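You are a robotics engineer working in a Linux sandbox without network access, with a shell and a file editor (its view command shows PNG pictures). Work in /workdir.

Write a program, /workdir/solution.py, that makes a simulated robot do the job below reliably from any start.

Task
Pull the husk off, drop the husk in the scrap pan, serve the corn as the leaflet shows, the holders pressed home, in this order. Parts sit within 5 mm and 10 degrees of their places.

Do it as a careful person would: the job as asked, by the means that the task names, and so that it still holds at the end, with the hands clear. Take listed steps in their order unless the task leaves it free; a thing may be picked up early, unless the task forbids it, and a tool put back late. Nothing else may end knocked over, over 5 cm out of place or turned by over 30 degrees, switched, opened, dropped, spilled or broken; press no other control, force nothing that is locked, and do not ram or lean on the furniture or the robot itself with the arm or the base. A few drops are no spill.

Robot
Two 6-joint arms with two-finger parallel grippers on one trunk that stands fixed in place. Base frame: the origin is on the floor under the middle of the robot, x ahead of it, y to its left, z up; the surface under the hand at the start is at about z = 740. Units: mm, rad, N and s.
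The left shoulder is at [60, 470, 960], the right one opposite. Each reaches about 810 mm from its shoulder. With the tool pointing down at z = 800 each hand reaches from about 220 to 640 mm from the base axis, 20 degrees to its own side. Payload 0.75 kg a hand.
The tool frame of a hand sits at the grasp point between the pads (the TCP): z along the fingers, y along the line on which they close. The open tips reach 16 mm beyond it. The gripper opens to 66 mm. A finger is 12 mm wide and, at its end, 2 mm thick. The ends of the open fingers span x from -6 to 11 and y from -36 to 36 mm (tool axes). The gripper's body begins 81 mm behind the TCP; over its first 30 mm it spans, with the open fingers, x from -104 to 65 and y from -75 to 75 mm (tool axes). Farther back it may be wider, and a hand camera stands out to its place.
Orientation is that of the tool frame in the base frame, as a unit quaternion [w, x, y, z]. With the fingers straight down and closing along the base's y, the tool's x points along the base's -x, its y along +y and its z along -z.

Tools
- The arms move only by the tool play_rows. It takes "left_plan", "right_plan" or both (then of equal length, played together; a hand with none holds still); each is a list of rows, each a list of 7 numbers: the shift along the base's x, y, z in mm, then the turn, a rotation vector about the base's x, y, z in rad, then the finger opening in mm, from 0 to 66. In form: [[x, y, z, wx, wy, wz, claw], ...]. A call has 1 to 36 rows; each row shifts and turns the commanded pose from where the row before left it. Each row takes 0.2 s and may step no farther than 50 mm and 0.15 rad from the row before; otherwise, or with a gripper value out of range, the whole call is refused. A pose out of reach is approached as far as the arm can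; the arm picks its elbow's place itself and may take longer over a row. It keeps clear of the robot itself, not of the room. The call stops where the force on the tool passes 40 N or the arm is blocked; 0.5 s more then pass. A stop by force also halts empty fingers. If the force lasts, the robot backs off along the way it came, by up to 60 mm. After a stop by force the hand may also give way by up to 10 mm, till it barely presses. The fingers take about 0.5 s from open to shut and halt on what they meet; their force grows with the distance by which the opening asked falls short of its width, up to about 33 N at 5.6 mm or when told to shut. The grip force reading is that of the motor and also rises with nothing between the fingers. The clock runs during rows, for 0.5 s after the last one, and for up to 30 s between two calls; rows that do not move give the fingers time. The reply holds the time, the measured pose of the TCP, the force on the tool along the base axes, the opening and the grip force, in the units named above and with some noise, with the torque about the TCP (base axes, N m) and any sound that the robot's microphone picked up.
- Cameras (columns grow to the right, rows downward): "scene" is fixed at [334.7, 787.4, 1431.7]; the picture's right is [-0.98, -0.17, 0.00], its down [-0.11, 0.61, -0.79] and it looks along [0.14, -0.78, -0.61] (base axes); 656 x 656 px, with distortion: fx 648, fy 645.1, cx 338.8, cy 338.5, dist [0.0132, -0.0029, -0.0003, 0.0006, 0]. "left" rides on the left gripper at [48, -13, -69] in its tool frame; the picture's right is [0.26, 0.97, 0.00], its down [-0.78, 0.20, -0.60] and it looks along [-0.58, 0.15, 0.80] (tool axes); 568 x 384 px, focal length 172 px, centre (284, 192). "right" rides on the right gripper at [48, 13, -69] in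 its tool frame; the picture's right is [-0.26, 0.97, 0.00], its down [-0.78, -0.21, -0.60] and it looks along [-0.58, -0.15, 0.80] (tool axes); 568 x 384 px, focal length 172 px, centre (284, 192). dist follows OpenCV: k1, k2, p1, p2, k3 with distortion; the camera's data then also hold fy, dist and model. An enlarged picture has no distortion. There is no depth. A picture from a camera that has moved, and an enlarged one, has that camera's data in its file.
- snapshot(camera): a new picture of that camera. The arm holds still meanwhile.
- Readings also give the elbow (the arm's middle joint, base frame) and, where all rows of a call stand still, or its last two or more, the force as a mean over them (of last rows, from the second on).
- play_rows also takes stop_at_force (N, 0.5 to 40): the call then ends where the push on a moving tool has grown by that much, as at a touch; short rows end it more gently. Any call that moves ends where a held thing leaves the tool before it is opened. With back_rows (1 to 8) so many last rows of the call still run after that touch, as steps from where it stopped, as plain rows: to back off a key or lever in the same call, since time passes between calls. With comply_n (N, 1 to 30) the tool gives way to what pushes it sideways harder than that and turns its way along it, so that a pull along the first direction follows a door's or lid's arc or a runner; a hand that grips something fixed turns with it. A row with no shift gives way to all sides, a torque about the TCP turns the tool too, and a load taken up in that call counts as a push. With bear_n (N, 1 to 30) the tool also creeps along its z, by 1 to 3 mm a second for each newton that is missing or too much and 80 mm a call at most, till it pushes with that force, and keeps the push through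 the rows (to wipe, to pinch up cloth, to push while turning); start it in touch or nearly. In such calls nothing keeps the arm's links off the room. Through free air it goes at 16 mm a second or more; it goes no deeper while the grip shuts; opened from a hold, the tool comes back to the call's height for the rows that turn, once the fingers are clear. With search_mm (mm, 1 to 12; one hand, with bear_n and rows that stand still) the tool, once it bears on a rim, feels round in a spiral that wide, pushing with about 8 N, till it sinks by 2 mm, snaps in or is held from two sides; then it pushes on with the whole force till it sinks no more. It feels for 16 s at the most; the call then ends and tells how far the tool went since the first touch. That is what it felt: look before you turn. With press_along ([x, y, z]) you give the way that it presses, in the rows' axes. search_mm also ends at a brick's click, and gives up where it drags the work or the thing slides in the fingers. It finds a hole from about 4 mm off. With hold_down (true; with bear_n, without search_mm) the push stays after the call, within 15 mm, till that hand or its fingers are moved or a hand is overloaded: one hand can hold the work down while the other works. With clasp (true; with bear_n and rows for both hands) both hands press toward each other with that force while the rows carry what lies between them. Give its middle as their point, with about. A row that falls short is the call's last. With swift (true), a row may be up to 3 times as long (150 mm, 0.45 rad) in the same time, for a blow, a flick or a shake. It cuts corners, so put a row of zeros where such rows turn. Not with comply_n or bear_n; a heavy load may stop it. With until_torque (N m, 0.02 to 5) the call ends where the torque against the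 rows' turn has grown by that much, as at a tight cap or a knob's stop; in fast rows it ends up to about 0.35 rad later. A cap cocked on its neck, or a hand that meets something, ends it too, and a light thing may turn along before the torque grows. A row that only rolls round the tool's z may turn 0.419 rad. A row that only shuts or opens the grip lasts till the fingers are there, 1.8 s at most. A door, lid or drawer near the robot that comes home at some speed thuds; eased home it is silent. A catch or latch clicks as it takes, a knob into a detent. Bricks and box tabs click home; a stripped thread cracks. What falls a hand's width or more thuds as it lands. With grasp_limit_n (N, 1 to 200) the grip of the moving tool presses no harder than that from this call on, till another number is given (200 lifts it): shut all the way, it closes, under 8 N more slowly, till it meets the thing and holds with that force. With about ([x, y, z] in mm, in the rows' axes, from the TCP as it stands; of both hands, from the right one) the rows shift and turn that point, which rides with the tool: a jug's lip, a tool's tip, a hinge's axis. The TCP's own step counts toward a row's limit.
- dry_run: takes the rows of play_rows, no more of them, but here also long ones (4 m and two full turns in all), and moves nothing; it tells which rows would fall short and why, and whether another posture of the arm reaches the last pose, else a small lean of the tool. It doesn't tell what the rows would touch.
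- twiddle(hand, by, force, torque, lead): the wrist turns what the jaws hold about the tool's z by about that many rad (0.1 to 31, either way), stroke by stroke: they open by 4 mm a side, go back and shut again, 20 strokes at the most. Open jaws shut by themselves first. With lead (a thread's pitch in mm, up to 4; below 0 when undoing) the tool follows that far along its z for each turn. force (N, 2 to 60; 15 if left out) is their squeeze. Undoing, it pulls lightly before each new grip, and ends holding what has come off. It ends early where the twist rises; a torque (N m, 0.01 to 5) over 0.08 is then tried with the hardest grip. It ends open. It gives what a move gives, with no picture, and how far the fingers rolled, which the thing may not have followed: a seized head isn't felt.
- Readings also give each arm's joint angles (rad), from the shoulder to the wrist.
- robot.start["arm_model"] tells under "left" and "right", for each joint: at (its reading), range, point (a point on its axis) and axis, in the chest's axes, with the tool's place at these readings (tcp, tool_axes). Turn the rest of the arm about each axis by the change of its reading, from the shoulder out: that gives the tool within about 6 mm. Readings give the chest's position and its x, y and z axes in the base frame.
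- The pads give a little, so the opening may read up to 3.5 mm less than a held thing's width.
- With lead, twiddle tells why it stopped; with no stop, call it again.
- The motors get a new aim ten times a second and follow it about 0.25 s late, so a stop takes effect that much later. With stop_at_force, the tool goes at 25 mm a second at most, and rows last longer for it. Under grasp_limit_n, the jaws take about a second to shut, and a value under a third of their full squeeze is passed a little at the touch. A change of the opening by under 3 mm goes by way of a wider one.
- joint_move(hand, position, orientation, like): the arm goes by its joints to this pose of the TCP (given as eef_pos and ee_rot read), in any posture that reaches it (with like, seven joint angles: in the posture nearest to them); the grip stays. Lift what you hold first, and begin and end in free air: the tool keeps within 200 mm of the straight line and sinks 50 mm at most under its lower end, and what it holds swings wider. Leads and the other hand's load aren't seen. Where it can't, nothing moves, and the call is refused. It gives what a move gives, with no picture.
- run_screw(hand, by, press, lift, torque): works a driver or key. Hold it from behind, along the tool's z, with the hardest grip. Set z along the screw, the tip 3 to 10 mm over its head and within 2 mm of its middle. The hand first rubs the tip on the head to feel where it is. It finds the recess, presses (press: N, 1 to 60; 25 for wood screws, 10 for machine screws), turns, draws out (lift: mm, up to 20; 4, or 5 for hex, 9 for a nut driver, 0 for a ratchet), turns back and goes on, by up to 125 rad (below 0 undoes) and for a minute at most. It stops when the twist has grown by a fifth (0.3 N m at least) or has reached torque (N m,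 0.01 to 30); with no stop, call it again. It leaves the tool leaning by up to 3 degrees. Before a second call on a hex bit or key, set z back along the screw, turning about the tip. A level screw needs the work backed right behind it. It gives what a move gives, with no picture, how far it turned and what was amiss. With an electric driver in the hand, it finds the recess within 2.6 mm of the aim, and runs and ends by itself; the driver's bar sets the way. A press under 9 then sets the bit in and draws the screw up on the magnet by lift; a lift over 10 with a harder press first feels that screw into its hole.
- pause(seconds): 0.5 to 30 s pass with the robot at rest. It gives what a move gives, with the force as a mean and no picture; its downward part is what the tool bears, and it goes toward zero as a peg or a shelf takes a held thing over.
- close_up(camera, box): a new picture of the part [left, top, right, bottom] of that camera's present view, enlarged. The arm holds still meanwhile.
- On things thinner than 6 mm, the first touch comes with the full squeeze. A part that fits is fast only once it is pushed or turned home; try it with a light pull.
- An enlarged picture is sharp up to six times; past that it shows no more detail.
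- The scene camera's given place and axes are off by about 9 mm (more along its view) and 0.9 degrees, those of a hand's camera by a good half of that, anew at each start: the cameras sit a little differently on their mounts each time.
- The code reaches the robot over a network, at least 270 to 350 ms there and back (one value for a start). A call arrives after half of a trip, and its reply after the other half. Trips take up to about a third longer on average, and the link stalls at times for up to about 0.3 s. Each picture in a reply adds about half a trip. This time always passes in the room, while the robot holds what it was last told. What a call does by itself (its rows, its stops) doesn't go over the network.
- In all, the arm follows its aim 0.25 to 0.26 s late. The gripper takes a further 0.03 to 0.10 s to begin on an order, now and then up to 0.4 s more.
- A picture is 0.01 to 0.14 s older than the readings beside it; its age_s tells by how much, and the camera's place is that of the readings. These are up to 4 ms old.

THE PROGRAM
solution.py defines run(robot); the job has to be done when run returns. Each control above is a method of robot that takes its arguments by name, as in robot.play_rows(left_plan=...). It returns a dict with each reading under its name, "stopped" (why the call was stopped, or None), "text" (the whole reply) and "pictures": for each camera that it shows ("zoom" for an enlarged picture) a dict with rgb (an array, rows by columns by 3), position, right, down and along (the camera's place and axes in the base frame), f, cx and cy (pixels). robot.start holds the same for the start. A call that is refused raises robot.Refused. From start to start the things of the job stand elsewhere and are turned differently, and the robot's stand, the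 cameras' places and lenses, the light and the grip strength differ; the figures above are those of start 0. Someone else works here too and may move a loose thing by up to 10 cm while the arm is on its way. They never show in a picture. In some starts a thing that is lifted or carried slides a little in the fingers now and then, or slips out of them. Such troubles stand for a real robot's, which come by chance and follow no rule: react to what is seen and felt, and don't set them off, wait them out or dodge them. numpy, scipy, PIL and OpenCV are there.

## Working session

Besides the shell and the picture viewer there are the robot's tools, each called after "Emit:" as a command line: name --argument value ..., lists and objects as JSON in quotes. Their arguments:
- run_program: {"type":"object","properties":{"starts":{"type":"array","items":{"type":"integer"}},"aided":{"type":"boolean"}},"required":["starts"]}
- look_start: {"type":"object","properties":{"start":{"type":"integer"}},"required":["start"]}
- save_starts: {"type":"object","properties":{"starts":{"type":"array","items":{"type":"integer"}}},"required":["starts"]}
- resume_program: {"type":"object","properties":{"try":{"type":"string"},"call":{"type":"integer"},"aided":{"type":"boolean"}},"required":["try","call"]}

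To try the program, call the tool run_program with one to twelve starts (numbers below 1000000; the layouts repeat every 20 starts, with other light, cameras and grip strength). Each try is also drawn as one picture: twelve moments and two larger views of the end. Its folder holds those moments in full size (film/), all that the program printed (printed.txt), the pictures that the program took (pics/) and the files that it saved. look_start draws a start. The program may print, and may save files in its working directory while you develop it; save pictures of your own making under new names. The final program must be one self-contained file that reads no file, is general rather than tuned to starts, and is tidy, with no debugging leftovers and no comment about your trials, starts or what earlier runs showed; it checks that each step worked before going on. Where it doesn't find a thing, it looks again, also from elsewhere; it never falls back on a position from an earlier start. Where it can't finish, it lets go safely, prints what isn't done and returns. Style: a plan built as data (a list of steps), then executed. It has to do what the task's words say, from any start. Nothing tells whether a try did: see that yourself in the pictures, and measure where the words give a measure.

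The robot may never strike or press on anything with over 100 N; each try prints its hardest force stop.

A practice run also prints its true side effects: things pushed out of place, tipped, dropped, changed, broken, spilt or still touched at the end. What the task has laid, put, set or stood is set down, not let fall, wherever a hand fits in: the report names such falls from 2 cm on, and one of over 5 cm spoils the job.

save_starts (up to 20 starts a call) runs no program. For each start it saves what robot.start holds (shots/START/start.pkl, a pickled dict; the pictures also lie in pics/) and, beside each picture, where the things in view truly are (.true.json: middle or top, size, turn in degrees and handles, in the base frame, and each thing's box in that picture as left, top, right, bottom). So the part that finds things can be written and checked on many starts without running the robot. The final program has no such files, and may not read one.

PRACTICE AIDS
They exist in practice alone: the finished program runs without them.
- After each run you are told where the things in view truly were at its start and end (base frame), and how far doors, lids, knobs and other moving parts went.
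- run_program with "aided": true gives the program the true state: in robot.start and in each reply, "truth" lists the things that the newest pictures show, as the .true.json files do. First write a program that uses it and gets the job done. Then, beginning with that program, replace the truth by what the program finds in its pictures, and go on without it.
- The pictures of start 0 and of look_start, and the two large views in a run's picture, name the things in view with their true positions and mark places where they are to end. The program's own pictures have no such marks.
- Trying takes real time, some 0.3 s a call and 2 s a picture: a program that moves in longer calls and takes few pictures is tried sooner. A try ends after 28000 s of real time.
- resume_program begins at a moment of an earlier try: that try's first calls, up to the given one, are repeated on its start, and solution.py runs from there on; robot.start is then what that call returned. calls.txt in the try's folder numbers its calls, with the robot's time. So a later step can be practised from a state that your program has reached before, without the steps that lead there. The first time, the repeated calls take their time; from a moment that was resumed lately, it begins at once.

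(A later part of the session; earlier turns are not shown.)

```bash
cd /workdir; ls; ls src dev runs; wc -l src/*.py dev/*.py; cat src/a_geom.py src/b_arm.py
```

```text
__pycache__
dev
pics
runs
shots
solution.py
src
start0
dev:
base0.py
dbg.py
e1.py
e2.py
e3.py
fit0.py
id1.py
id2.py
lib.py
m1.png
m2.png
mk.sh
mont.py
obs1.pkl
obs2.pkl
obs3.pkl
scenes0.png
scenes1.png
scenes2.png
scenes3.png
scenes4.png
t1.py
t10.py
t11.py
t12.py
t13.py
t14.py
t2.py
t3.py
t4.py
t5.py
t6.py
t7.py
t8.py
t9.py
util.py
x1.py
x2.py
x3.py
x4.py

runs:
002_start3
003_start0
003_start3
004_start0
005_start0
005_start1
005_start2
006_start0
006_start1
006_start2
006_start3
007_start0
007_start2
008_start0
008_start1
008_start2
009_start1
009_start3
010_start15

src:
a_geom.py
b_arm.py
c_view.py
d_server.py
e_things.py
m_survey.py
  144 src/a_geom.py
  218 src/b_arm.py
  224 src/c_view.py
  144 src/d_server.py
   37 src/e_things.py
   62 src/m_survey.py
   88 dev/base0.py
   46 dev/dbg.py
   24 dev/e1.py
   29 dev/e2.py
   40 dev/e3.py
  118 dev/fit0.py
   20 dev/id1.py
   12 dev/id2.py
   35 dev/lib.py
   13 dev/mont.py
   18 dev/t1.py
   17 dev/t10.py
   14 dev/t11.py
    7 dev/t12.py
   15 dev/t13.py
   10 dev/t14.py
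   31 dev/t2.py
   21 dev/t3.py
   18 dev/t4.py
   27 dev/t5.py
   35 dev/t6.py
   23 dev/t7.py
   14 dev/t8.py
   41 dev/t9.py
   19 dev/util.py
   22 dev/x1.py
   20 dev/x2.py
   39 dev/x3.py
   19 dev/x4.py
 1664 total
import cv2
import numpy as np
from scipy.optimize import least_squares
from scipy.spatial.transform import Rotation

DEG = np.pi / 180
TABLE = 740.0
UP = np.array([0.0, 0.0, 1.0])


class Trouble(Exception):
    """A step did not work out."""


# ---------------------------------------------------------------- geometry

def vec(*values):
    return np.array(values, float)


def unit(v):
    return v / (np.linalg.norm(v, axis=-1, keepdims=True) + 1e-12)


def turn(w):
    return cv2.Rodrigues(np.asarray(w, float))[0]


def rot_y(a):
    c, s = np.cos(a), np.sin(a)
    return np.array([[c, 0, s], [0, 1, 0], [-s, 0, c]])


def rot_z(a):
    c, s = np.cos(a), np.sin(a)
    return np.array([[c, -s, 0], [s, c, 0], [0, 0, 1]])


def rotvec(R):
    return Rotation.from_matrix(R).as_rotvec()


def level(heading):
    """The level unit vector with this heading."""
    return vec(np.cos(heading), np.sin(heading), 0)


def heading_of(v):
    return np.arctan2(v[1], v[0])


def wrap(a):
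    return (a + np.pi) % (2 * np.pi) - np.pi


class Pose:
    """A rigid frame: origin p, axes in the columns of R."""

    def __init__(self, p, R):
        self.p, self.R = np.asarray(p, float), R

    def __mul__(self, other):
        return Pose(self.p + self.R @ other.p, self.R @ other.R)

    def inverse(self):
        return Pose(-self.R.T @ self.p, self.R.T)

    def outer(self, points):
        return np.asarray(points) @ self.R.T + self.p

    def inner(self, points):
        return (np.asarray(points) - self.p) @ self.R

    def shifted(self, d):
        return Pose(self.p + d, self.R)

    def nudged(self, x):
        """Shifted by x[:3] and turned about its own origin by x[3:6]."""
        return Pose(self.p + x[:3], turn(x[3:6]) @ self.R)

    def towards(self, other, t):
        return self.nudged(t * np.r_[other.p - self.p, rotvec(other.R @ self.R.T)])


def tool_axes(heading, lean, bank=0.0, camera_up=True):
    """Fingers lean from straight down toward a heading and are banked about that heading."""
    R = rot_z(heading) @ turn([bank, 0, 0]) @ rot_y(-lean) @ np.diag([1.0, -1.0, -1.0])
    return R if camera_up else R @ rot_z(np.pi)


# ---------------------------------------------------------------- arm model

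SHOULDER = {"left": vec(60, 470, 960), "right": vec(60, -470, 960)}
MIRROR = {"left": vec(-1, 1, 1, -1, 1, -1), "right": np.ones(6)}
UPPER_ARM, FOREARM, HAND = vec(59.55, 0, 300), 300.0, 199.7
JOINT_LOW = vec(-3.05, -1.81, 0.035, -3.05, -1.83, -3.05)
JOINT_HIGH = vec(3.05, 1.22, 3.10, 3.05, 2.19, 3.05)


def arm_frames(side, q):
    """Elbow, wrist and the frames along the arm at joint angles q."""
    q = q * MIRROR[side]
    waist = rot_z(q[0])
    elbow = SHOULDER[side] + waist @ rot_y(q[1]) @ UPPER_ARM
    forearm = waist @ rot_y(q[1] + q[2]) @ rot_z(q[3])
    wrist = elbow + forearm[:, 2] * FOREARM
    R = forearm @ rot_y(q[4]) @ rot_z(q[5])
    return waist, elbow, forearm, wrist, Pose(wrist + R[:, 2] * HAND, R)


def forward(side, q):
    return arm_frames(side, q)[-1]


def inverse(side, pose):
    """Joint angles for a tool pose (elbow up, wrist bent down), or None beyond the reach."""
    w = pose.p - pose.R[:, 2] * HAND - SHOULDER[side]
    d, upper = np.linalg.norm(w), np.linalg.norm(UPPER_ARM)
    if not 100 < d < upper + FOREARM:
        return None
    crank = np.arctan2(UPPER_ARM[0], UPPER_ARM[2])
    first = np.arctan2(np.hypot(w[0], w[1]), w[2]) - np.arccos(
        (upper ** 2 + d ** 2 - FOREARM ** 2) / (2 * upper * d))
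    bend = np.pi - np.arccos((upper ** 2 + FOREARM ** 2 - d ** 2) / (2 * upper * FOREARM))
    M = (rot_z(heading_of(w)) @ rot_y(first + bend)).T @ pose.R
    return MIRROR[side] * vec(heading_of(w), first - crank, bend + crank, np.arctan2(M[1, 2], M[0, 2]),
                              np.arccos(np.clip(M[2, 2], -1, 1)), np.arctan2(M[2, 1], -M[2, 0]))


def joint_torques(side, q, force=None, at=None, load=0.0):
    """Torques (N m) on the joints from a force at a point, or else from gravity with a load (kg) in the hand."""
    waist, elbow, forearm, wrist, tool = arm_frames(side, q)
    shoulder = SHOULDER[side]
    axes = np.array([UP, waist[:, 1], waist[:, 1], forearm[:, 2], forearm[:, 1], tool.R[:, 2]])
    pivots = np.array([shoulder, shoulder, elbow, wrist, wrist, wrist])
    if force is not None:
        pushes = [(force, at, 6)]
    else:
        masses = [(0.8, shoulder + 0.7 * (elbow - shoulder), 2), (0.75, elbow + 0.6 * (wrist - elbow), 3),
                  (0.95, tool.outer([-8, 0, -115]), 6), (load, tool.p, 6)]
        pushes = [(-9.81 * mass * UP, point, joints) for mass, point, joints in masses]
    torques = sum((np.cross(point - pivots, f) * axes).sum(1) * (np.arange(6) < joints)
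                  for f, point, joints in pushes)
    return torques * MIRROR[side] / 1000


# ---------------------------------------------------------------- arm control

SAG = vec(0, 2.75, 2.0, 22, 22, 22) / 1000        # rad per N m of gravity
SLACK = vec(4.5, 3.5, 8, 3.2, 3.2, 3.2) / 1000    # rad by which a joint trails its command
SLACK_PER_TORQUE = vec(0, 1.23, 0, 0, 0, 0) / 1000
JOINT_READINGS = [0, 1, 3, 4, 5, 6]
HAND_CORNERS = np.array([(x, s * y, z) for s in (-1, 1) for x, y, z in
                         [(3, 36, 16), (65, 35, -78), (-102, 25, -96), (-111, 25, -117), (25, 75, -81),
                          (-25, 75, -81), (45, 45, -210), (-45, 45, -210)]])
SAFE_Z = TABLE + 105      # nothing within reach on the table is as high


class Arm:
    """One arm: its calibration, its readings, and commands that allow for sag and friction."""

    def __init__(self, side, reply):
        self.side = side
        self.offset = np.zeros(6)      # true joint angles less their readings
        self.drift = np.zeros(6)       # what sag and friction do beyond their model
        self.way = np.zeros(6)         # the way in which each joint last moved
        self.load = 0.0
        self.cargo = np.zeros((0, 3))  # corners of what the hand holds, in its frame
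        self.read(reply)
        self.claw = min(66.0, self.width)
        self.command = self.reading.copy()
        self.mount = self.read_pose.inverse() * View(reply["pictures"][side]).pose

    def read(self, reply):
        w, x, y, z = reply[self.side + "_ee_rot"]
        self.read_pose = Pose(reply[self.side + "_eef_pos"], Rotation.from_quat([x, y, z, w]).as_matrix())
        self.reading = np.array(reply[self.side + "_joint angles"])[JOINT_READINGS]
        self.width = reply[self.side + "_gripper_width"]
        self.force = np.array(reply[self.side + "_contact_force"])

    @property
    def q(self):
        return self.reading + self.offset

    @property
    def pose(self):
        """Where the tool truly is."""
        return forward(self.side, self.q)

    def solve(self, pose, margin=0.05):
        """True joint angles for a pose, or None if it is not well within reach."""
        q = inverse(self.side, pose)
        if q is None or q[4] < 0.15 or q[2] < 0.3 + margin:
            return None
        read = q - self.offset
        return q if np.all(read > JOINT_LOW + margin) and np.all(read < JOINT_HIGH - margin) else None

    def line(self, *poses, start=None):
        """Joint path that takes the tool in straight lines through these poses."""
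        path = [self.q if start is None else start]
        for pose in poses:
            first = forward(self.side, path[-1])
            span = np.linalg.norm(pose.p - first.p) / 12 + np.linalg.norm(rotvec(pose.R @ first.R.T)) / 0.06
            for t in np.linspace(0, 1, int(span) + 2)[1:]:
                q = inverse(self.side, first.towards(pose, t))
                if q is None or np.abs(q - path[-1]).max() > 1.0:
                    raise Trouble(f"the {self.side} hand cannot follow a line to {pose.p.round()}")
                path.append(q)
        return path

    def lowest(self, pose):
        return pose.outer(np.vstack([HAND_CORNERS, self.cargo]))[:, 2].min()

    def raised(self, pose, floor=SAFE_Z):
        """The pose lifted until the hand clears the floor, and drawn in if it must be."""
        pose = pose.shifted(UP * max(0, floor - self.lowest(pose)))
        inward = unit((SHOULDER[self.side] - pose.p) * [1, 1, 0])
        for mm in range(0, 100, 4):
            if self.solve(pose.shifted(mm * inward), 0.02) is not None:
                return pose.shifted(mm * inward)
        raise Trouble(f"the {self.side} hand cannot pass over {pose.p.round()}")

    def route(self, pose, floor=SAFE_Z):
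        """Joint path to a pose: straight up, over everything on the table, and straight down."""
        if self.solve(pose, 0.02) is None:
            raise Trouble(f"the {self.side} hand cannot reach {pose.p.round()}")
        path = self.line(self.raised(self.pose, floor))
        first, last = path[-1], inverse(self.side, self.raised(pose, floor))
        for q in np.linspace(first, last, int(np.abs(last - first).max() / 0.1) + 2)[1:]:
            path.append(inverse(self.side, self.raised(forward(self.side, q), floor)))
        return path + self.line(pose, start=last)[1:]

    def lag(self, q, way):
        """How far the command must lie beyond joint angles q while the joints move in these ways."""
        torque = joint_torques(self.side, q, load=self.load)
        return -SAG * torque + way * (SLACK + SLACK_PER_TORQUE * np.abs(torque))

    def timed(self, path, speed):
        """Resamples a joint path into one point a row, easing in and out."""
        dense = [path[0]]
        for q in path[1:]:
            dense += list(np.linspace(dense[-1], q, int(np.abs(q - dense[-1]).max() / 0.05) + 2)[1:])
        poses = [forward(self.side, q) for q in dense]
        steps = [max(np.linalg.norm(b.p - a.p) / (speed / 5), np.linalg.norm(rotvec(b.R @ a.R.T)) / 0.115,
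                     np.abs(qb - qa).max() / 0.16, 1e-6)
                 for a, b, qa, qb in zip(poses, poses[1:], dense, dense[1:])]
        rows = np.r_[0, np.cumsum(steps)]
        count = int(np.ceil(rows[-1] + 1.8))
        pace = np.minimum(np.minimum(0.55 * np.arange(1, count + 1), 0.3 * np.arange(count, 0, -1)), 1)
        return [np.array([np.interp(t, rows, column) for column in np.array(dense).T])
                for t in np.cumsum(pace) / pace.sum() * rows[-1]]

    def commands(self, points):
        """The commanded joint angles that make the arm pass through these true ones."""
        out = []
        for before, q in zip([self.q] + points, points):
            self.way = np.where(np.abs(q - before) > 2e-4, np.sign(q - before), self.way)
            out.append(q - self.offset + self.drift + self.lag(q, self.way))
        return out

    def learn(self, before):
        """After a move through free air: notes what the model missed in the joints that have moved."""
        missed = self.command - self.reading - self.lag(self.q, self.way)
        moved = (self.q - before) * self.way > 0.001
        self.drift = np.clip(np.where(moved, 0.3 * self.drift + 0.7 * missed, self.drift), -0.03, 0.03)

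    def rows(self, commands):
        """Rows for play_rows that lead from the present command through these."""
        out = []
        for q in commands:
            a, b = forward(self.side, self.command), forward(self.side, q)
            step = np.r_[b.p - a.p, rotvec(b.R @ a.R.T)]
            parts = int(max(np.linalg.norm(step[:3]) / 49, np.linalg.norm(step[3:]) / 0.148)) + 1
            out += [[*map(float, step / parts), float(self.claw)]] * parts
            self.command = q
        return out


class Rig:
    """The robot with both arms."""

    def __init__(self, robot):
        self.robot = robot
        self.left, self.right = Arm("left", robot.start), Arm("right", robot.start)
        self.arms = (self.left, self.right)

    def note(self, reply):
        for arm in self.arms:
            arm.read(reply)
        self.reply = reply

    def sync(self, arm, q):
        """Moves by the joints to true angles q, after which the command is known exactly."""
        command = q - arm.offset + arm.lag(q, 0)
        pose = forward(arm.side, command)
        x, y, z, w = Rotation.from_matrix(pose.R).as_quat()
        self.note(self.robot.joint_move(hand=arm.side, position=pose.p.tolist(), orientation=[w, x, y, z],
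                                        like=np.insert(command, 2, 0).tolist()))
        arm.command, arm.way = command, np.zeros(6)

    def play(self, commands, hold=0):
        """Plays the commands of one or both arms together; hold adds rows that stand still."""
        plans = {arm: arm.rows(qs) for arm, qs in commands.items()}
        length = max(len(rows) for rows in plans.values()) + hold
        for arm, rows in plans.items():
            rows += [[0.0] * 6 + [float(arm.claw)]] * (length - len(rows))
        for first in range(0, length, 36):
            self.note(self.robot.play_rows(**{arm.side + "_plan": rows[first:first + 36]
                                              for arm, rows in plans.items()}))
            if self.reply["stopped"]:
                why = self.reply["stopped"]
                for arm in plans:
                    arm.command = arm.reading + arm.drift + arm.lag(arm.q, 0)
                raise Trouble(f"a move was stopped: {why}")

    def follow(self, paths, speed=170, free=True):
        """Takes one or both arms along joint paths; free tells that they touch nothing."""
        before = {arm: arm.q for arm in paths}
        points = {arm: arm.timed(path, speed) for arm, path in paths.items()}
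        self.play({arm: arm.commands(qs) for arm, qs in points.items()})
        for arm, qs in points.items():
            if free:
                arm.learn(qs[-4] if len(qs) > 6 else before[arm])

    def move(self, arm, *poses, speed=170, free=True):
        self.follow({arm: arm.line(*poses)}, speed, free)

    def go(self, arm, pose, speed=200):
        self.follow({arm: arm.route(pose)}, speed)

    def settle(self, arm, pose, within=1.2, tries=4):
        """Corrects what friction has left of the error to a pose."""
        goal = inverse(arm.side, pose)
        for _ in range(tries):
            if np.linalg.norm(arm.pose.p - pose.p) < within and np.abs(goal - arm.q).max() < 0.015:
                break
            before, error = arm.q, goal - arm.q
            todo = np.abs(error) > vec(1, 1, 1.2, 2.5, 2.5, 5) / 1000
            way = np.where(todo, np.sign(error), arm.way)
            command = arm.command + todo * (error + arm.lag(goal, way) - arm.lag(goal, arm.way))
            arm.way = way
            self.play({arm: [arm.command + (command - arm.command) * t for t in (0.7, 1)]})
            arm.learn(before)

    def grip(self, arm, width):
        """Opens or shuts the fingers and returns the opening."""
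        arm.claw = width
        self.play({arm: []}, hold=1)
        return arm.width

    def look(self, arm=None, box=None):
        """A picture from a hand's camera (with its true pose) or from the scene camera."""
        name = arm.side if arm else "scene"
        if box is None:
            picture = self.robot.snapshot(camera=name)["pictures"][name]
        else:
            picture = self.robot.close_up(camera=name, box=[int(b) for b in box])["pictures"]["zoom"]
        view = View(picture)
        if arm:
            view.arm, view.reading, view.width = arm, arm.reading, arm.width
            view.pose = arm.pose * arm.mount
        return view
```

```bash
cd /workdir; cat src/c_view.py src/d_server.py
```

```text
# ---------------------------------------------------------------- pictures

class View:
    """A picture with its camera. The camera's frame has x to the right, y down and z along the view."""

    def __init__(self, picture):
        self.rgb = np.ascontiguousarray(picture["rgb"])
        self.f, self.centre = picture["f"], vec(picture["cx"], picture["cy"])
        self.height, self.breadth = self.rgb.shape[:2]
        if "dist" in picture:
            lens = np.array([[self.f, 0, self.centre[0] - 0.5], [0, picture["fy"], self.centre[1] - 0.5], [0, 0, 1]])
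            ideal = lens.copy()
            ideal[1, 1] = self.f
            self.rgb = cv2.undistort(self.rgb, lens, np.array(picture["dist"], float), None, ideal)
        u, _, v = np.linalg.svd(np.stack([picture["right"], picture["down"], picture["along"]], 1))
        self.pose = Pose(picture["position"], u @ v)
        self.image = cv2.GaussianBlur(np.sqrt(self.rgb.astype(np.float32) / 255), (0, 0), 0.7)
        self.arm = None

    def pixel(self, points):
        """Where points given in the camera's frame are seen."""
        return self.centre + self.f * points[..., :2] / np.maximum(points[..., 2:], 1e-3)

    def project(self, points):
        return self.pixel(self.pose.inner(points))

    def ray(self, pixels):
        flat = (np.asarray(pixels, float) - self.centre) / self.f
        return np.concatenate([flat, np.ones(flat.shape[:-1] + (1,))], -1)

    def on_plane(self, pixels, z):
        """The points at height z that are seen in these pixels."""
        d = self.ray(pixels) @ self.pose.R.T
        return self.pose.p + d * (z - self.pose.p[2]) / np.minimum(d[..., 2:], -1e-3)

    def shows(self, pixels, margin=2):
        return np.all((pixels > margin) & (pixels < vec(self.breadth, self.height) - margin), -1)

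    def sample(self, image, pixels):
        at = (np.clip(pixels, -1e4, 1e4) - 0.5).astype(np.float32).reshape(len(pixels), -1, 2)
        values = cv2.remap(image, at[..., 0], at[..., 1], cv2.INTER_LINEAR, borderMode=cv2.BORDER_REPLICATE)
        return values.reshape(pixels.shape[:-1] + image.shape[2:])


def segment(a, b, count):
    """Edge samples (point, tangent) along a straight edge."""
    a, b = vec(*a), vec(*b)
    t = (np.arange(count)[:, None] + 0.5) / count
    return np.hstack([a + (b - a) * t, np.tile(unit(b - a), (count, 1))])


def circle(centre, radius, count):
    """Edge samples along a circle about the z axis."""
    a = np.arange(count) * 2 * np.pi / count
    return np.hstack([centre + radius * np.stack([np.cos(a), np.sin(a), 0 * a], 1),
                      np.stack([-np.sin(a), np.cos(a), 0 * a], 1)])


def turned_part(*profile):
    """Corner points of a convex round part, from (z, radius) pairs."""
    return np.vstack([circle(vec(0, 0, z), radius, 32)[:, :3] for z, radius in profile])


def silhouette(parts, camera, spacing, wanted=None):
    """Edge samples round the outline of a solid of convex parts, with the inside against their normals."""
    def flat(points):
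        points = camera.inner(points)
        return points[:, :2] / np.maximum(points[:, 2:], 1.0)

    rings = [part[cv2.convexHull(flat(part).astype(np.float32), returnPoints=False)[::-1, 0]] for part in parts]
    edges = []
    for ring in rings[:wanted]:
        steps = np.roll(ring, -1, 0) - ring
        way = np.r_[0, np.cumsum(np.linalg.norm(steps, axis=1))]
        at = np.arange(spacing / 2, way[-1], spacing)
        k = np.searchsorted(way, at) - 1
        points = ring[k] + unit(steps[k]) * (at - way[k])[:, None]
        free = np.ones(len(points), bool)
        for other in (flat(r) for r in rings if r is not ring):
            normals = unit(np.roll(other, -1, 0) - other)[:, ::-1] * [-1, 1]
            free &= (flat(points) @ normals.T - (other * normals).sum(1)).max(1) > 0.002
        edges.append(np.hstack([points, unit(steps[k])])[free])
    return np.vstack(edges)


def find_edges(view, edges, reach, response):
    """Looks across each edge sample (camera's frame) for the best edge within reach (pixels).

    Returns its pixel, the normal and its strength."""
    at = view.pixel(edges[:, :3])
    along = unit(view.pixel(edges[:, :3] + 0.5 * edges[:, 3:]) - at)
    normal = along[:, ::-1] * [-1, 1]
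    span = int(np.ceil(np.max(reach))) + 2
    steps = np.arange(-span, span + 1)
    across = at[:, None] + normal[:, None] * steps[:, None]
    profile = sum(view.sample(view.image, across + along[:, None] * t) for t in (-1.5, 0, 1.5)) / 3
    strength = response(profile) * view.shows(across[:, 1:-1])
    steps, reach = steps[1:-1], reach[:, None]
    peak = np.zeros(strength.shape, bool)
    peak[:, 1:-1] = (strength[:, 1:-1] >= strength[:, :-2]) & (strength[:, 1:-1] > strength[:, 2:])
    score = np.sqrt(np.maximum(strength, 0)) * peak * np.exp(-1.4 * (steps / reach) ** 2) * (np.abs(steps) <= reach)
    row, top = np.arange(len(edges)), np.clip(score.argmax(1), 1, len(steps) - 2)
    a, b, c = (strength[row, top + k] for k in (-1, 0, 1))
    shift = steps[top] + np.clip(0.5 * (a - c) / np.minimum(a - 2 * b + c, -1e-9), -0.5, 0.5)
    return at + normal * shift[:, None], normal, b * (score[row, top] > 0)


def colour_step(colour):
    """A response to edges that have this colour on their inner side."""
    def response(profile):
        c = colour(profile)
        return c[:, :-2] - c[:, 2:]
    return response


def gauss_newton(residuals, x):
    r = residuals(x)
    J = np.stack([(residuals(x + 1e-4 * e) - r) / 1e-4 for e in np.eye(len(x))], 1)
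    return x - np.linalg.lstsq(J, r, rcond=None)[0]


class EdgeFit:
    """Fits a thing to the edges in a picture.

    camera(x) is the camera's pose in the thing's frame; each x is a priori 0 give or take 1. Each feature is a
    pair: edges(camera) gives the samples that can be seen, and response rates the edges found across them.
    reaches are the search widths in mm, round by round. score counts the samples found, share is their part."""

    def __init__(self, view, camera, x, features, reaches, faint=0.015, noise=1.0):
        self.x = np.array(x, float)
        for mm in reaches:
            eye, found = camera(self.x), []
            for edges, response in features:
                samples = edges(eye)
                seen = np.hstack([eye.inner(samples[:, :3]), samples[:, 3:] @ eye.R])
                use = (seen[:, 2] > 15) & view.shows(view.pixel(seen[:, :3]), 3)
                if use.any():
                    reach = np.clip(mm * view.f / seen[use, 2], 2, 60)
                    found.append((samples[use, :3], reach, *find_edges(view, seen[use], reach, response)))
            if sum(len(f[0]) for f in found) < 6:
                self.share = self.score = 0.0
                return
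            self.points, reach, self.at, self.normal, strength = map(np.concatenate, zip(*found))
            trust = np.clip((strength - faint) / (3.3 * faint), 0, 1)
            for _ in range(3):
                weight = np.sqrt(trust) / (1 + (self.misses(view, camera(self.x)) / (0.3 * reach)) ** 2) / noise
                self.x = gauss_newton(lambda x: np.r_[weight * self.misses(view, camera(x)), x], self.x)
            miss = np.abs(self.misses(view, camera(self.x))) / reach
            self.good = (trust > 0.3) & (miss < 0.5)
            self.score = (trust * np.exp(-4 * miss ** 2)).sum()
            self.share = self.score / len(miss)

    def misses(self, view, eye):
        return ((view.pixel(eye.inner(self.points)) - self.at) * self.normal).sum(1)


def best(fits):
    return max(fits, key=lambda fit: fit.score, default=None)


# ---------------------------------------------------------------- the fingers in their own camera

TIP_Z, TIP_X = 16.0, (-2.4, 7.9)
GAP_PER_WIDTH = 1.037
FINGER_SECTIONS = np.array([(-58, -24, 29, 30), (-40, -22, 29, 28), (-32, -19, 17.5, 24), (TIP_Z, *TIP_X, 1.8)])


def finger_edges(width):
    edges = []
    for s in (-1, 1):
        y = s * width / 2 * GAP_PER_WIDTH
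        back, front = vec(TIP_X[0], y, TIP_Z), vec(TIP_X[1], y + s * 1.74, TIP_Z)
        edges += [segment(back, (TIP_X[1], y, TIP_Z), 8),
                  segment(front, front + 22 * vec(0.199, s * 0.444, -1), 14),
                  segment(back, back + 22 * vec(-0.346, s * 0.094, -1), 14)]
    return np.vstack(edges)


def behind_fingers(view, points, grow=1.0):
    """Tells which points (camera's frame) the camera's own fingers hide."""
    eye, points = view.arm.mount.p, view.arm.mount.outer(points)
    z = np.r_[np.arange(-57, TIP_Z, 1.5), TIP_Z + grow]
    t = (z - eye[2]) / np.maximum(points[:, 2:] - eye[2], 1e-3)
    x, y = (eye[k] + t * (points[:, k, None] - eye[k]) for k in (0, 1))
    back, front, thick = (np.interp(z, FINGER_SECTIONS[:, 0], FINGER_SECTIONS[:, k]) for k in (1, 2, 3))
    y = np.abs(y) - view.width / 2 * GAP_PER_WIDTH
    return np.any((t > 0) & (t < 1.03) & (x > back - grow) & (x < front + grow) & (y > -grow) & (y < thick + grow), 1)


def unhidden(view, edges):
    """Wraps edges(camera) so that it leaves out what the fingers hide."""
    def visible(eye):
        samples = edges(eye)
        return samples[~behind_fingers(view, eye.inner(samples[:, :3]))]
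    return visible


def finger_mask(view):
    """Pixels in which the fingers hide the table."""
    rows, columns = np.indices((view.height // 4, view.breadth // 4))
    rays = view.ray(4 * np.stack([columns, rows], -1).reshape(-1, 2) + 2)
    hidden = behind_fingers(view, 500 * rays).reshape(rows.shape).astype(np.uint8)
    return cv2.resize(hidden, (view.breadth, view.height), interpolation=cv2.INTER_NEAREST) > 0


def calibrate_mount(view):
    """Finds where the camera sits from its picture of the open fingers before the server."""
    given, edges = view.arm.mount, finger_edges(view.width)
    spread = vec(8, 8, 10, 0.004, 0.004, 0.008)
    blue = cv2.GaussianBlur(view.image[..., 2], (0, 0), 2.5)
    slope = np.hypot(cv2.Sobel(blue, -1, 1, 0), cv2.Sobel(blue, -1, 0, 1)) * (cv2.erode(blue, np.ones((11, 11))) < 0.6)
    grid = np.stack(np.meshgrid(*[np.arange(-n, n + 1, 1.5) for n in (18, 15, 27)]), -1).reshape(-1, 3)
    pixels = view.pixel(given.inner(edges[None, :, :3] - grid[:, None]))
    scores = np.sqrt(view.sample(slope, pixels) * view.shows(pixels)).mean(1)

    def response(profile):
        b = profile[..., 2]
        return np.abs(b[:, 2:] - b[:, :-2]) * (np.minimum(b[:, 2:], b[:, :-2]) < 0.65)

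    fit = best(EdgeFit(view, lambda x: given.nudged(x * spread), np.r_[grid[i], 0, 0, 0] / spread,
                       [(lambda eye: edges, response)], (3, 1.5, 0.7, 0.5), 0.03) for i in np.argsort(-scores)[:4])
    return given.nudged(fit.x * spread) if fit.score > 0.6 * len(edges) else None


# ---------------------------------------------------------------- the server
# Its frame lies on the table under its middle; x points to the ring and y along the grooves.

GROOVES = -127.0 + 65 * np.arange(4)
GROOVE_TOP, GROOVE_FLOOR, GROOVE_END = 22.35, 10.8, 85.1      # half widths and half length
PLATE_Z, LIP_Z, RIB_Z = 8.2, 13.0, 18.0
PLATE_X, PLATE_Y, RIBS_END = 162.0, 91.7, 103.4
RING_X, RING_IN, RING_OUT, RING_Z = 134.2, 23.7, 27.8, 15.3


def server_edges():
    tops = np.r_[-PLATE_X, (GROOVES[:, None] + [-GROOVE_TOP, GROOVE_TOP]).ravel(), RIBS_END]
    at_lip = np.interp(LIP_Z, [PLATE_Z, RIB_Z], [GROOVE_FLOOR, GROOVE_TOP])
    edges = [segment((x, -83, RIB_Z), (x, 83, RIB_Z), 24) for x in tops]
    edges += [circle(vec(RING_X, 0, RING_Z), radius, 24) for radius in (RING_IN, RING_OUT)]
    for s in (-1, 1):
        end, side = s * GROOVE_END, s * PLATE_Y
        for x in GROOVES:
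            edges += [segment((x + s * GROOVE_FLOOR, -81, PLATE_Z), (x + s * GROOVE_FLOOR, 81, PLATE_Z), 24),
                      segment((x - GROOVE_FLOOR, end, LIP_Z), (x + GROOVE_FLOOR, end, LIP_Z), 5)]
            edges += [segment((x + t * GROOVE_TOP, end, RIB_Z), (x + t * at_lip, end, LIP_Z), 2) for t in (-1, 1)]
        edges += [segment((a + 1, end, RIB_Z), (b - 1, end, RIB_Z), 5) for a, b in tops.reshape(-1, 2)]
        edges += [segment((6 - PLATE_X, side, LIP_Z), (RIBS_END - 2, side, LIP_Z), 40),
                  segment((14 - PLATE_X, side, 0.5), (PLATE_X - 32, side, 0.5), 40),
                  segment((RIBS_END + 3, side, PLATE_Z), (PLATE_X - 32, side, PLATE_Z), 5),
                  segment((PLATE_X, s * 30, PLATE_Z), (PLATE_X, s * 60, PLATE_Z), 6)]
    return np.vstack(edges)


SERVER_EDGES = server_edges()


def server_height(x, y):
    off_groove = np.abs(x - GROOVES[np.clip(np.round((x - GROOVES[0]) / 65), 0, 3).astype(int)])
    plate = (np.abs(x) < PLATE_X) & (np.abs(y) < PLATE_Y)
    ribbed = plate & (x < RIBS_END)
    ribs = np.interp(off_groove, [GROOVE_FLOOR, GROOVE_TOP], [PLATE_Z, RIB_Z])
    height = np.where(ribbed, np.where(np.abs(y) < GROOVE_END, ribs, LIP_Z), plate * PLATE_Z)
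    r = np.hypot(x - RING_X, y)
    return np.where((r > RING_IN) & (r < RING_OUT), RING_Z, height)


def visible_server_edges(eye):
    points = SERVER_EDGES[:, :3]
    sight = points[:, None] + unit(eye.p - points)[:, None] * np.arange(1.5, 30, 1.5)[:, None]
    return SERVER_EDGES[np.all(sight[..., 2] > server_height(sight[..., 0], sight[..., 1]) - 0.01, 1)]


def blueness(c):
    return (c[..., 2] - c[..., 0]) / (c.sum(-1) + 0.3)


def server_response(profile):
    """Colour steps with the server's blue on one side, and no finger on the other."""
    wide = np.pad(profile, ((0, 0), (1, 1), (0, 0)), "edge")
    blue = blueness(wide)
    finger = (wide.mean(-1) < 0.5) & (np.abs(blue) < 0.035)
    fitting = (np.maximum(blue[:, :-4], blue[:, 4:]) > 0.02) & ~finger[:, :-4] & ~finger[:, 4:]
    return np.linalg.norm(profile[:, 2:] - profile[:, :-2], axis=-1) * fitting


def server_outline(view):
    """Rays (camera's frame) to where the server's blue borders on the table."""
    blue = blueness(view.image)
    mask = cv2.morphologyEx(((blue > 0) & ~finger_mask(view)).astype(np.uint8), cv2.MORPH_OPEN, np.ones((3, 3)))
    rows, columns = np.indices(mask.shape)
    ground = view.on_plane(np.stack([columns, rows], -1) + 0.5, TABLE + 10)
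    mask &= (np.abs(ground[..., 0] - 450) < 270) & (np.abs(ground[..., 1]) < 450)
    labels = cv2.connectedComponents(mask)[1]
    deep_blue = np.bincount(labels.ravel(), ((blue > 0.05) * mask).ravel())
    mask = (deep_blue > max(60, 0.2 * deep_blue.max()))[labels].astype(np.uint8)
    wood = cv2.dilate((blue < -0.055).astype(np.uint8), np.ones((7, 7)))
    border = (mask - cv2.erode(mask, np.ones((3, 3)))) & wood
    return view.ray(np.argwhere(border)[::2, ::-1] + 0.5), ground[mask > 0]


def match_outline(rays, camera, x):
    """Adjusts x until the rays from camera(x) meet the server's outline."""
    def residuals(x):
        eye = camera(x)
        d = rays @ eye.R.T
        points = eye.p + d * ((PLATE_Z - eye.p[2]) / np.minimum(d[:, 2], -0.05))[:, None]
        radius = np.where(points[:, 0] > 0, 30, 5)
        out = np.abs(points[:, :2]) - [PLATE_X, PLATE_Y] + radius[:, None]
        return np.r_[(np.linalg.norm(np.maximum(out, 0), axis=1) + np.minimum(out.max(1), 0) - radius) / 3, 3 * x]

    for scale in (6, 2, 1):
        x = least_squares(residuals, x, loss="cauchy", f_scale=scale, max_nfev=30).x
    return x


def planar(x, y, yaw):
    return Pose(vec(x, y, TABLE), rot_z(yaw))


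def seek_server(view, guess=None, doubt=1.0):
    """Finds the server in a picture whose camera's pose is in some doubt. Returns the fit, or None."""
    rays, ground = server_outline(view)
    if len(rays) < 40:
        return None
    if guess is None:
        hull = cv2.convexHull(ground[:, :2].astype(np.float32))
        (x, y), (a, b), angle = cv2.minAreaRect(hull)
        yaw = (angle + (0 if a > b else 90) + 90) % 180 - 90
        guess = planar(x, y, yaw * DEG)
    spread = np.r_[40, 40, 0.2, doubt * vec(10, 10, 10, 0.05, 0.05, 0.05)]

    def camera(x):
        x = x * spread
        return (guess * Pose(vec(x[0], x[1], 0), rot_z(x[2]))).inverse() * view.pose.nudged(x[3:])

    x = match_outline(rays, camera, np.zeros(9))
    trials = [x + vec(dx, 0, 0, 0, 0, dz, 0, 0, 0) / spread for dx in (0, -7, 7) for dz in (0, -6 * doubt, 6 * doubt)]
    features = [(unhidden(view, visible_server_edges), server_response)]
    rough = best(EdgeFit(view, camera, x, features, (5, 3, 2)) for x in trials)
    fit = EdgeFit(view, camera, rough.x, features, (2, 1.2))
    fit.server = guess * Pose(vec(*(fit.x * spread)[:2], 0), rot_z(fit.x[2] * spread[2]))
    return fit if fit.share > 0.4 and fit.score > 100 else None


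def adjust_arms(sightings, server):
    """The joint offsets, mount errors and server's pose that agree with all (view, fit) sightings of it.

    Also returns by how many pixels each sighting is missed."""
    arms = list(dict.fromkeys(view.arm for view, _ in sightings))
    spread = np.r_[vec(1.2, 1.2, 1.2, 2.5, 2.5, 2.5) * DEG, 0.7, 0.7, 0.7, 0.003, 0.003, 0.005]

    def unpack(x):
        return (server * Pose(vec(50 * x[0], 50 * x[1], 0), rot_z(0.2 * x[2])),
                {arm: x[3 + 12 * i:15 + 12 * i] * spread for i, arm in enumerate(arms)})

    def misses(x):
        place, errors = unpack(x)
        for view, fit in sightings:
            arm, error = view.arm, errors[view.arm]
            camera = place.inverse() * forward(arm.side, view.reading + error[:6]) * arm.mount.nudged(error[6:])
            yield fit.misses(view, camera)[fit.good]

    x = np.zeros(3 + 12 * len(arms))
    for _ in range(5):
        x = gauss_newton(lambda x: np.concatenate([3 * x, *misses(x)]), x)
    return *unpack(x), np.array([np.sqrt(np.mean(miss ** 2)) for miss in misses(x)])
```

```bash
cd /workdir; cat src/e_things.py src/m_survey.py dev/dbg.py dev/lib.py dev/mk.sh
```

```text
# ---------------------------------------------------------------- round things
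# Each has its axis along the z of its frame.

def along(point, axis):
    """A frame at a point with its z along an axis; its x is level."""
    z = unit(axis)
    x = unit(np.cross(UP, z)) if abs(z[2]) < 0.999 else unit(np.cross([0, 1, 0], z))
    return Pose(point, np.stack([x, np.cross(z, x), z], 1))


def fit_round(view, kind, guess, doubt, reaches, noise=1.0):
    """Fits a round thing near a guessed pose. doubt: mm along its own x, y and z, and rad about its x and y."""
    def pose(x):
        return guess * Pose(np.zeros(3), np.eye(3)).nudged(np.r_[x * doubt, 0])

    fit = EdgeFit(view, lambda x: pose(x).inverse() * view.pose, np.zeros(5), kind(view), reaches, noise=noise)
    fit.pose = pose(fit.x)
    return fit


# A holder's frame lies under its collar; z points along the handle, away from the spike.
SPIKE, HANDLE = 20.0, 40.0
COLLAR_PART = turned_part((0, 11), (3, 11))
HANDLE_PART = turned_part((3, 8), (36, 8), (HANDLE, 7))
SPIKE_PART = turned_part((-SPIKE, 0.3), (3 - SPIKE, 1.5), (0, 1.5))


def greenness(c):
    return np.minimum(c[..., 1] - c[..., 0], 1.5 * (c[..., 1] - c[..., 2])) / (c.sum(-1) + 0.3)


def holder_features(view):
    spacing = 200 / view.f
    return [(unhidden(view, lambda eye: silhouette([COLLAR_PART, HANDLE_PART], eye, spacing)),
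             colour_step(lambda c: 1.5 * np.clip(greenness(c), -0.02, 0.14)))]


# ---------------------------------------------------------------- getting ready

INWARD = {"left": -1, "right": 1}      # the way along y in which each hand faces the other


def park_pose(arm):
    return Pose(vec(330, -330 * INWARD[arm.side], 990), tool_axes(np.pi, 0))


def viewpoint(arm, target, heading, lean, roll, distance):
    """A pose that has the target in the free part of the hand's picture; angles in degrees, as for the right hand."""
    m = INWARD[arm.side]
    R = tool_axes(m * heading * DEG, lean * DEG) @ rot_z(m * roll * DEG)
    sight = R @ arm.mount.R @ unit(vec(0, -0.35, 1))
    return arm.raised(Pose(target - distance * sight - R @ arm.mount.p, R))


def first_sight(rig, arm, server):
    """Looks over the middle of the table until the server is seen."""
    spots = [vec(440, y, TABLE) for y in (0, -90, 90, 0)]
    for target, distance in zip(([server.p] if server else []) + spots, (300, 300, 330, 330, 380)):
        rig.go(arm, viewpoint(arm, target, 90, 35, 0, distance))
        fit = seek_server(rig.look(arm))
        if fit:
            return fit.server
    raise Trouble("the server was not found")


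def find_mount(rig, arm, server):
    for shift in (-45, -20, -70):
        above = server.outer([shift, -10 * INWARD[arm.side], 120])
        rig.go(arm, arm.raised(Pose(above, tool_axes(INWARD[arm.side] * 90 * DEG, 35 * DEG))))
        mount = calibrate_mount(rig.look(arm, (194, 100, 374, 222)))
        if mount:
            return mount
    raise Trouble(f"the {arm.side} camera does not see its fingers")


def calibrate(rig):
    """Measures the joint offsets and camera mounts of both arms against the server, and returns its pose."""
    server, sightings = None, []
    for arm in rig.arms:
        server = first_sight(rig, arm, server)
        arm.mount = find_mount(rig, arm, server)
        for angles in ((90, 30, -10, 260), (110, 55, -60, 270), (-30, 40, 90, 270), (30, 40, 0, 270)):
            rig.go(arm, viewpoint(arm, server.p, *angles))
            view = rig.look(arm)
            fit = seek_server(view, server)
            if fit:
                sightings.append((view, fit))
        rig.go(arm, park_pose(arm))
    while all(sum(view.arm is arm for view, _ in sightings) >= 3 for arm in rig.arms):
        server, errors, misses = adjust_arms(sightings, server)
        log("calibration", misses, [round(f.share, 2) for _, f in sightings])
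        if misses.max() < 1.3:
            for arm in rig.arms:
                arm.offset, arm.mount = errors[arm][:6], arm.mount.nudged(errors[arm][6:])
            return server
        del sightings[misses.argmax()]
    raise Trouble("the views of the server do not agree")


# ---- development harness
import pickle, time
np.set_printoptions(precision=2, suppress=True, linewidth=200)
G = {}
def log(*a): print(f"[{G['rig'].reply['clock'] if 'rig' in G and hasattr(G['rig'],'reply') else 0:.0f}s #{G.get('calls',0)}]", *a)
class Tap:
    def __init__(s, r): s.r = r; s.start = r.start; s.Refused = r.Refused; G['truth'] = r.start.get('truth')
    def __getattr__(s, n):
        def f(**k):
            out = getattr(s.r, n)(**k); G['calls'] = G.get('calls', 0) + 1
            if out.get('truth'): G['truth'] = out['truth']
            if out.get('stopped'): log('STOPPED', n, out['stopped'])
            t = out.get('text', '')
            for line in t.splitlines():
                if any(w in line.lower() for w in ('sound', 'hear', 'click', 'thud', 'short', 'microphone')): log('TEXT', line[:300])
            return out
        return f
_look = Rig.look
def look(rig, arm=None, box=None, tag=None):
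    v = _look(rig, arm, box); n = G['pic'] = G.get('pic', 0) + 1
    import inspect
    tag = tag or inspect.stack()[1].function
    name = f"v{n:03d}_{arm.side if arm else 'scene'}_{tag}"
    cv2.imwrite(name + '.png', v.rgb[:, :, ::-1])
    d = dict(f=v.f, centre=v.centre, p=v.pose.p, R=v.pose.R, truth=G.get('truth'), side=arm and arm.side, call=G.get('calls'),
             arms={a.side: dict(reading=a.reading, offset=a.offset, mp=a.mount.p, mR=a.mount.R, width=a.width) for a in rig.arms},
             server=G.get('server') and (G['server'].p, G['server'].R))
    pickle.dump(d, open(name + '.pkl', 'wb')); v.name = name
    return v
Rig.look = look
def show(arm, tag=''):
    log(tag, arm.side, 'p', arm.pose.p.round(1), 'F', arm.force, 'w', arm.width, G['rig'].reply.get(arm.side + '_gripper_force'))
def truth(name):
    T = G['truth']; T = T['things'] if isinstance(T, dict) else T
    return [t for t in T if t['name'] == name]
def state_line(rig):
    return 'STATE ' + repr({a.side: [x.tolist() for x in (a.offset, a.mount.p, a.mount.R, a.command, a.drift, a.way)] + [a.claw, a.load] for a in rig.arms} | {'server': [G['server'].p.tolist(), G['server'].R.tolist()]})
def begin(robot):
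    rig = G['rig'] = Rig(Tap(robot))
    for arm in rig.arms: rig.sync(arm, inverse(arm.side, park_pose(arm)))
    G['server'] = calibrate(rig)
    t = truth('corn server')[0]; log('server', G['server'].p, heading_of(G['server'].R[:, 0]) / DEG, t['centre'], t['yaw'] + 90)
    open('state.txt', 'a').write(f"{G['calls']} " + state_line(rig) + '\n')
    return rig
import pickle,glob,time,json,sys
exec(''.join(open(f).read() for f in sorted(glob.glob('/workdir/src/[a-y]_*.py'))))
np.set_printoptions(precision=2,suppress=True,linewidth=200)
def start(st): return pickle.load(open(f'/workdir/shots/{st}/start.pkl','rb'))
def things(st): return json.load(open(f'/workdir/shots/{st}/pics/000_scene.true.json'))['things']
class FakeArm: pass
def loadv(f):
    """view saved by the harness"""
    f=f.replace('.png','').replace('.pkl',''); d=pickle.load(open(f+'.pkl','rb')); R=d['R']
    v=View(dict(rgb=cv2.imread(f+'.png')[:,:,::-1],f=d['f'],cx=d['centre'][0],cy=d['centre'][1],position=d['p'],right=R[:,0],down=R[:,1],along=R[:,2]))
    v.arms={}
    for side,a in d['arms'].items():
        arm=Arm.__new__(Arm); arm.side=side; arm.reading=a['reading']; arm.offset=a['offset']; arm.mount=Pose(a['mp'],a['mR']); arm.width=a['width']; arm.cargo=np.zeros((0,3)); v.arms[side]=arm
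    if d['side']: v.arm=v.arms[d['side']]; v.reading=v.arm.reading; v.width=v.arm.width
    v.truth=d['truth']; v.server=d['server'] and Pose(*d['server']); v.name=f; v.d=d
    return v
def rectify(v,P,ur,vr,s):
    u=np.arange(ur[0],ur[1],1/s); w=np.arange(vr[1],vr[0],-1/s); U,V=np.meshgrid(u,w)
    im=v.sample(v.rgb,v.project(P.outer(np.stack([U,V,0*U],-1)))).copy()
    for a in range(int(np.ceil(ur[0]/10)*10),int(ur[1]),10):
        x=int((a-ur[0])*s); cv2.line(im,(x,0),(x,8),(255,0,0),1)
        if a%20==0: cv2.putText(im,str(a),(x-10,20),0,.35,(255,0,0),1)
    for a in range(int(np.ceil(vr[0]/10)*10),int(vr[1]),10):
        y=int((vr[1]-a)*s); cv2.line(im,(0,y),(8,y),(255,0,0),1); cv2.putText(im,str(a),(10,y+4),0,.35,(255,0,0),1)
    return im
def save(im,f='/workdir/dev/m1.png'): cv2.imwrite(f,im[:,:,::-1])
def g1(p): return sorted(glob.glob('/workdir/runs/'+p))
def draw(v,fit,im=None,s=1):
    im=cv2.resize(v.rgb,None,fx=s,fy=s,interpolation=cv2.INTER_CUBIC) if im is None else im
    if fit is not None and fit.score>0:
        for p,g in zip(fit.at,fit.good): cv2.circle(im,(int(p[0]*s),int(p[1]*s)),1,(255,0,255) if g else (255,0,0),-1)
    return im
def label(im,t): cv2.putText(im,str(t),(3,12),0,.42,(255,0,255),1); return im
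def grid(ims,c):
    ims=list(ims); ims+=[0*ims[0]]*(-len(ims)%c); return np.vstack([np.hstack(ims[i:i+c]) for i in range(0,len(ims),c)])
#!/bin/bash
cd /workdir; cat src/[a-y]_*.py dev/dbg.py "$@" > solution.py; python3 -m py_compile solution.py && wc -l solution.py
```

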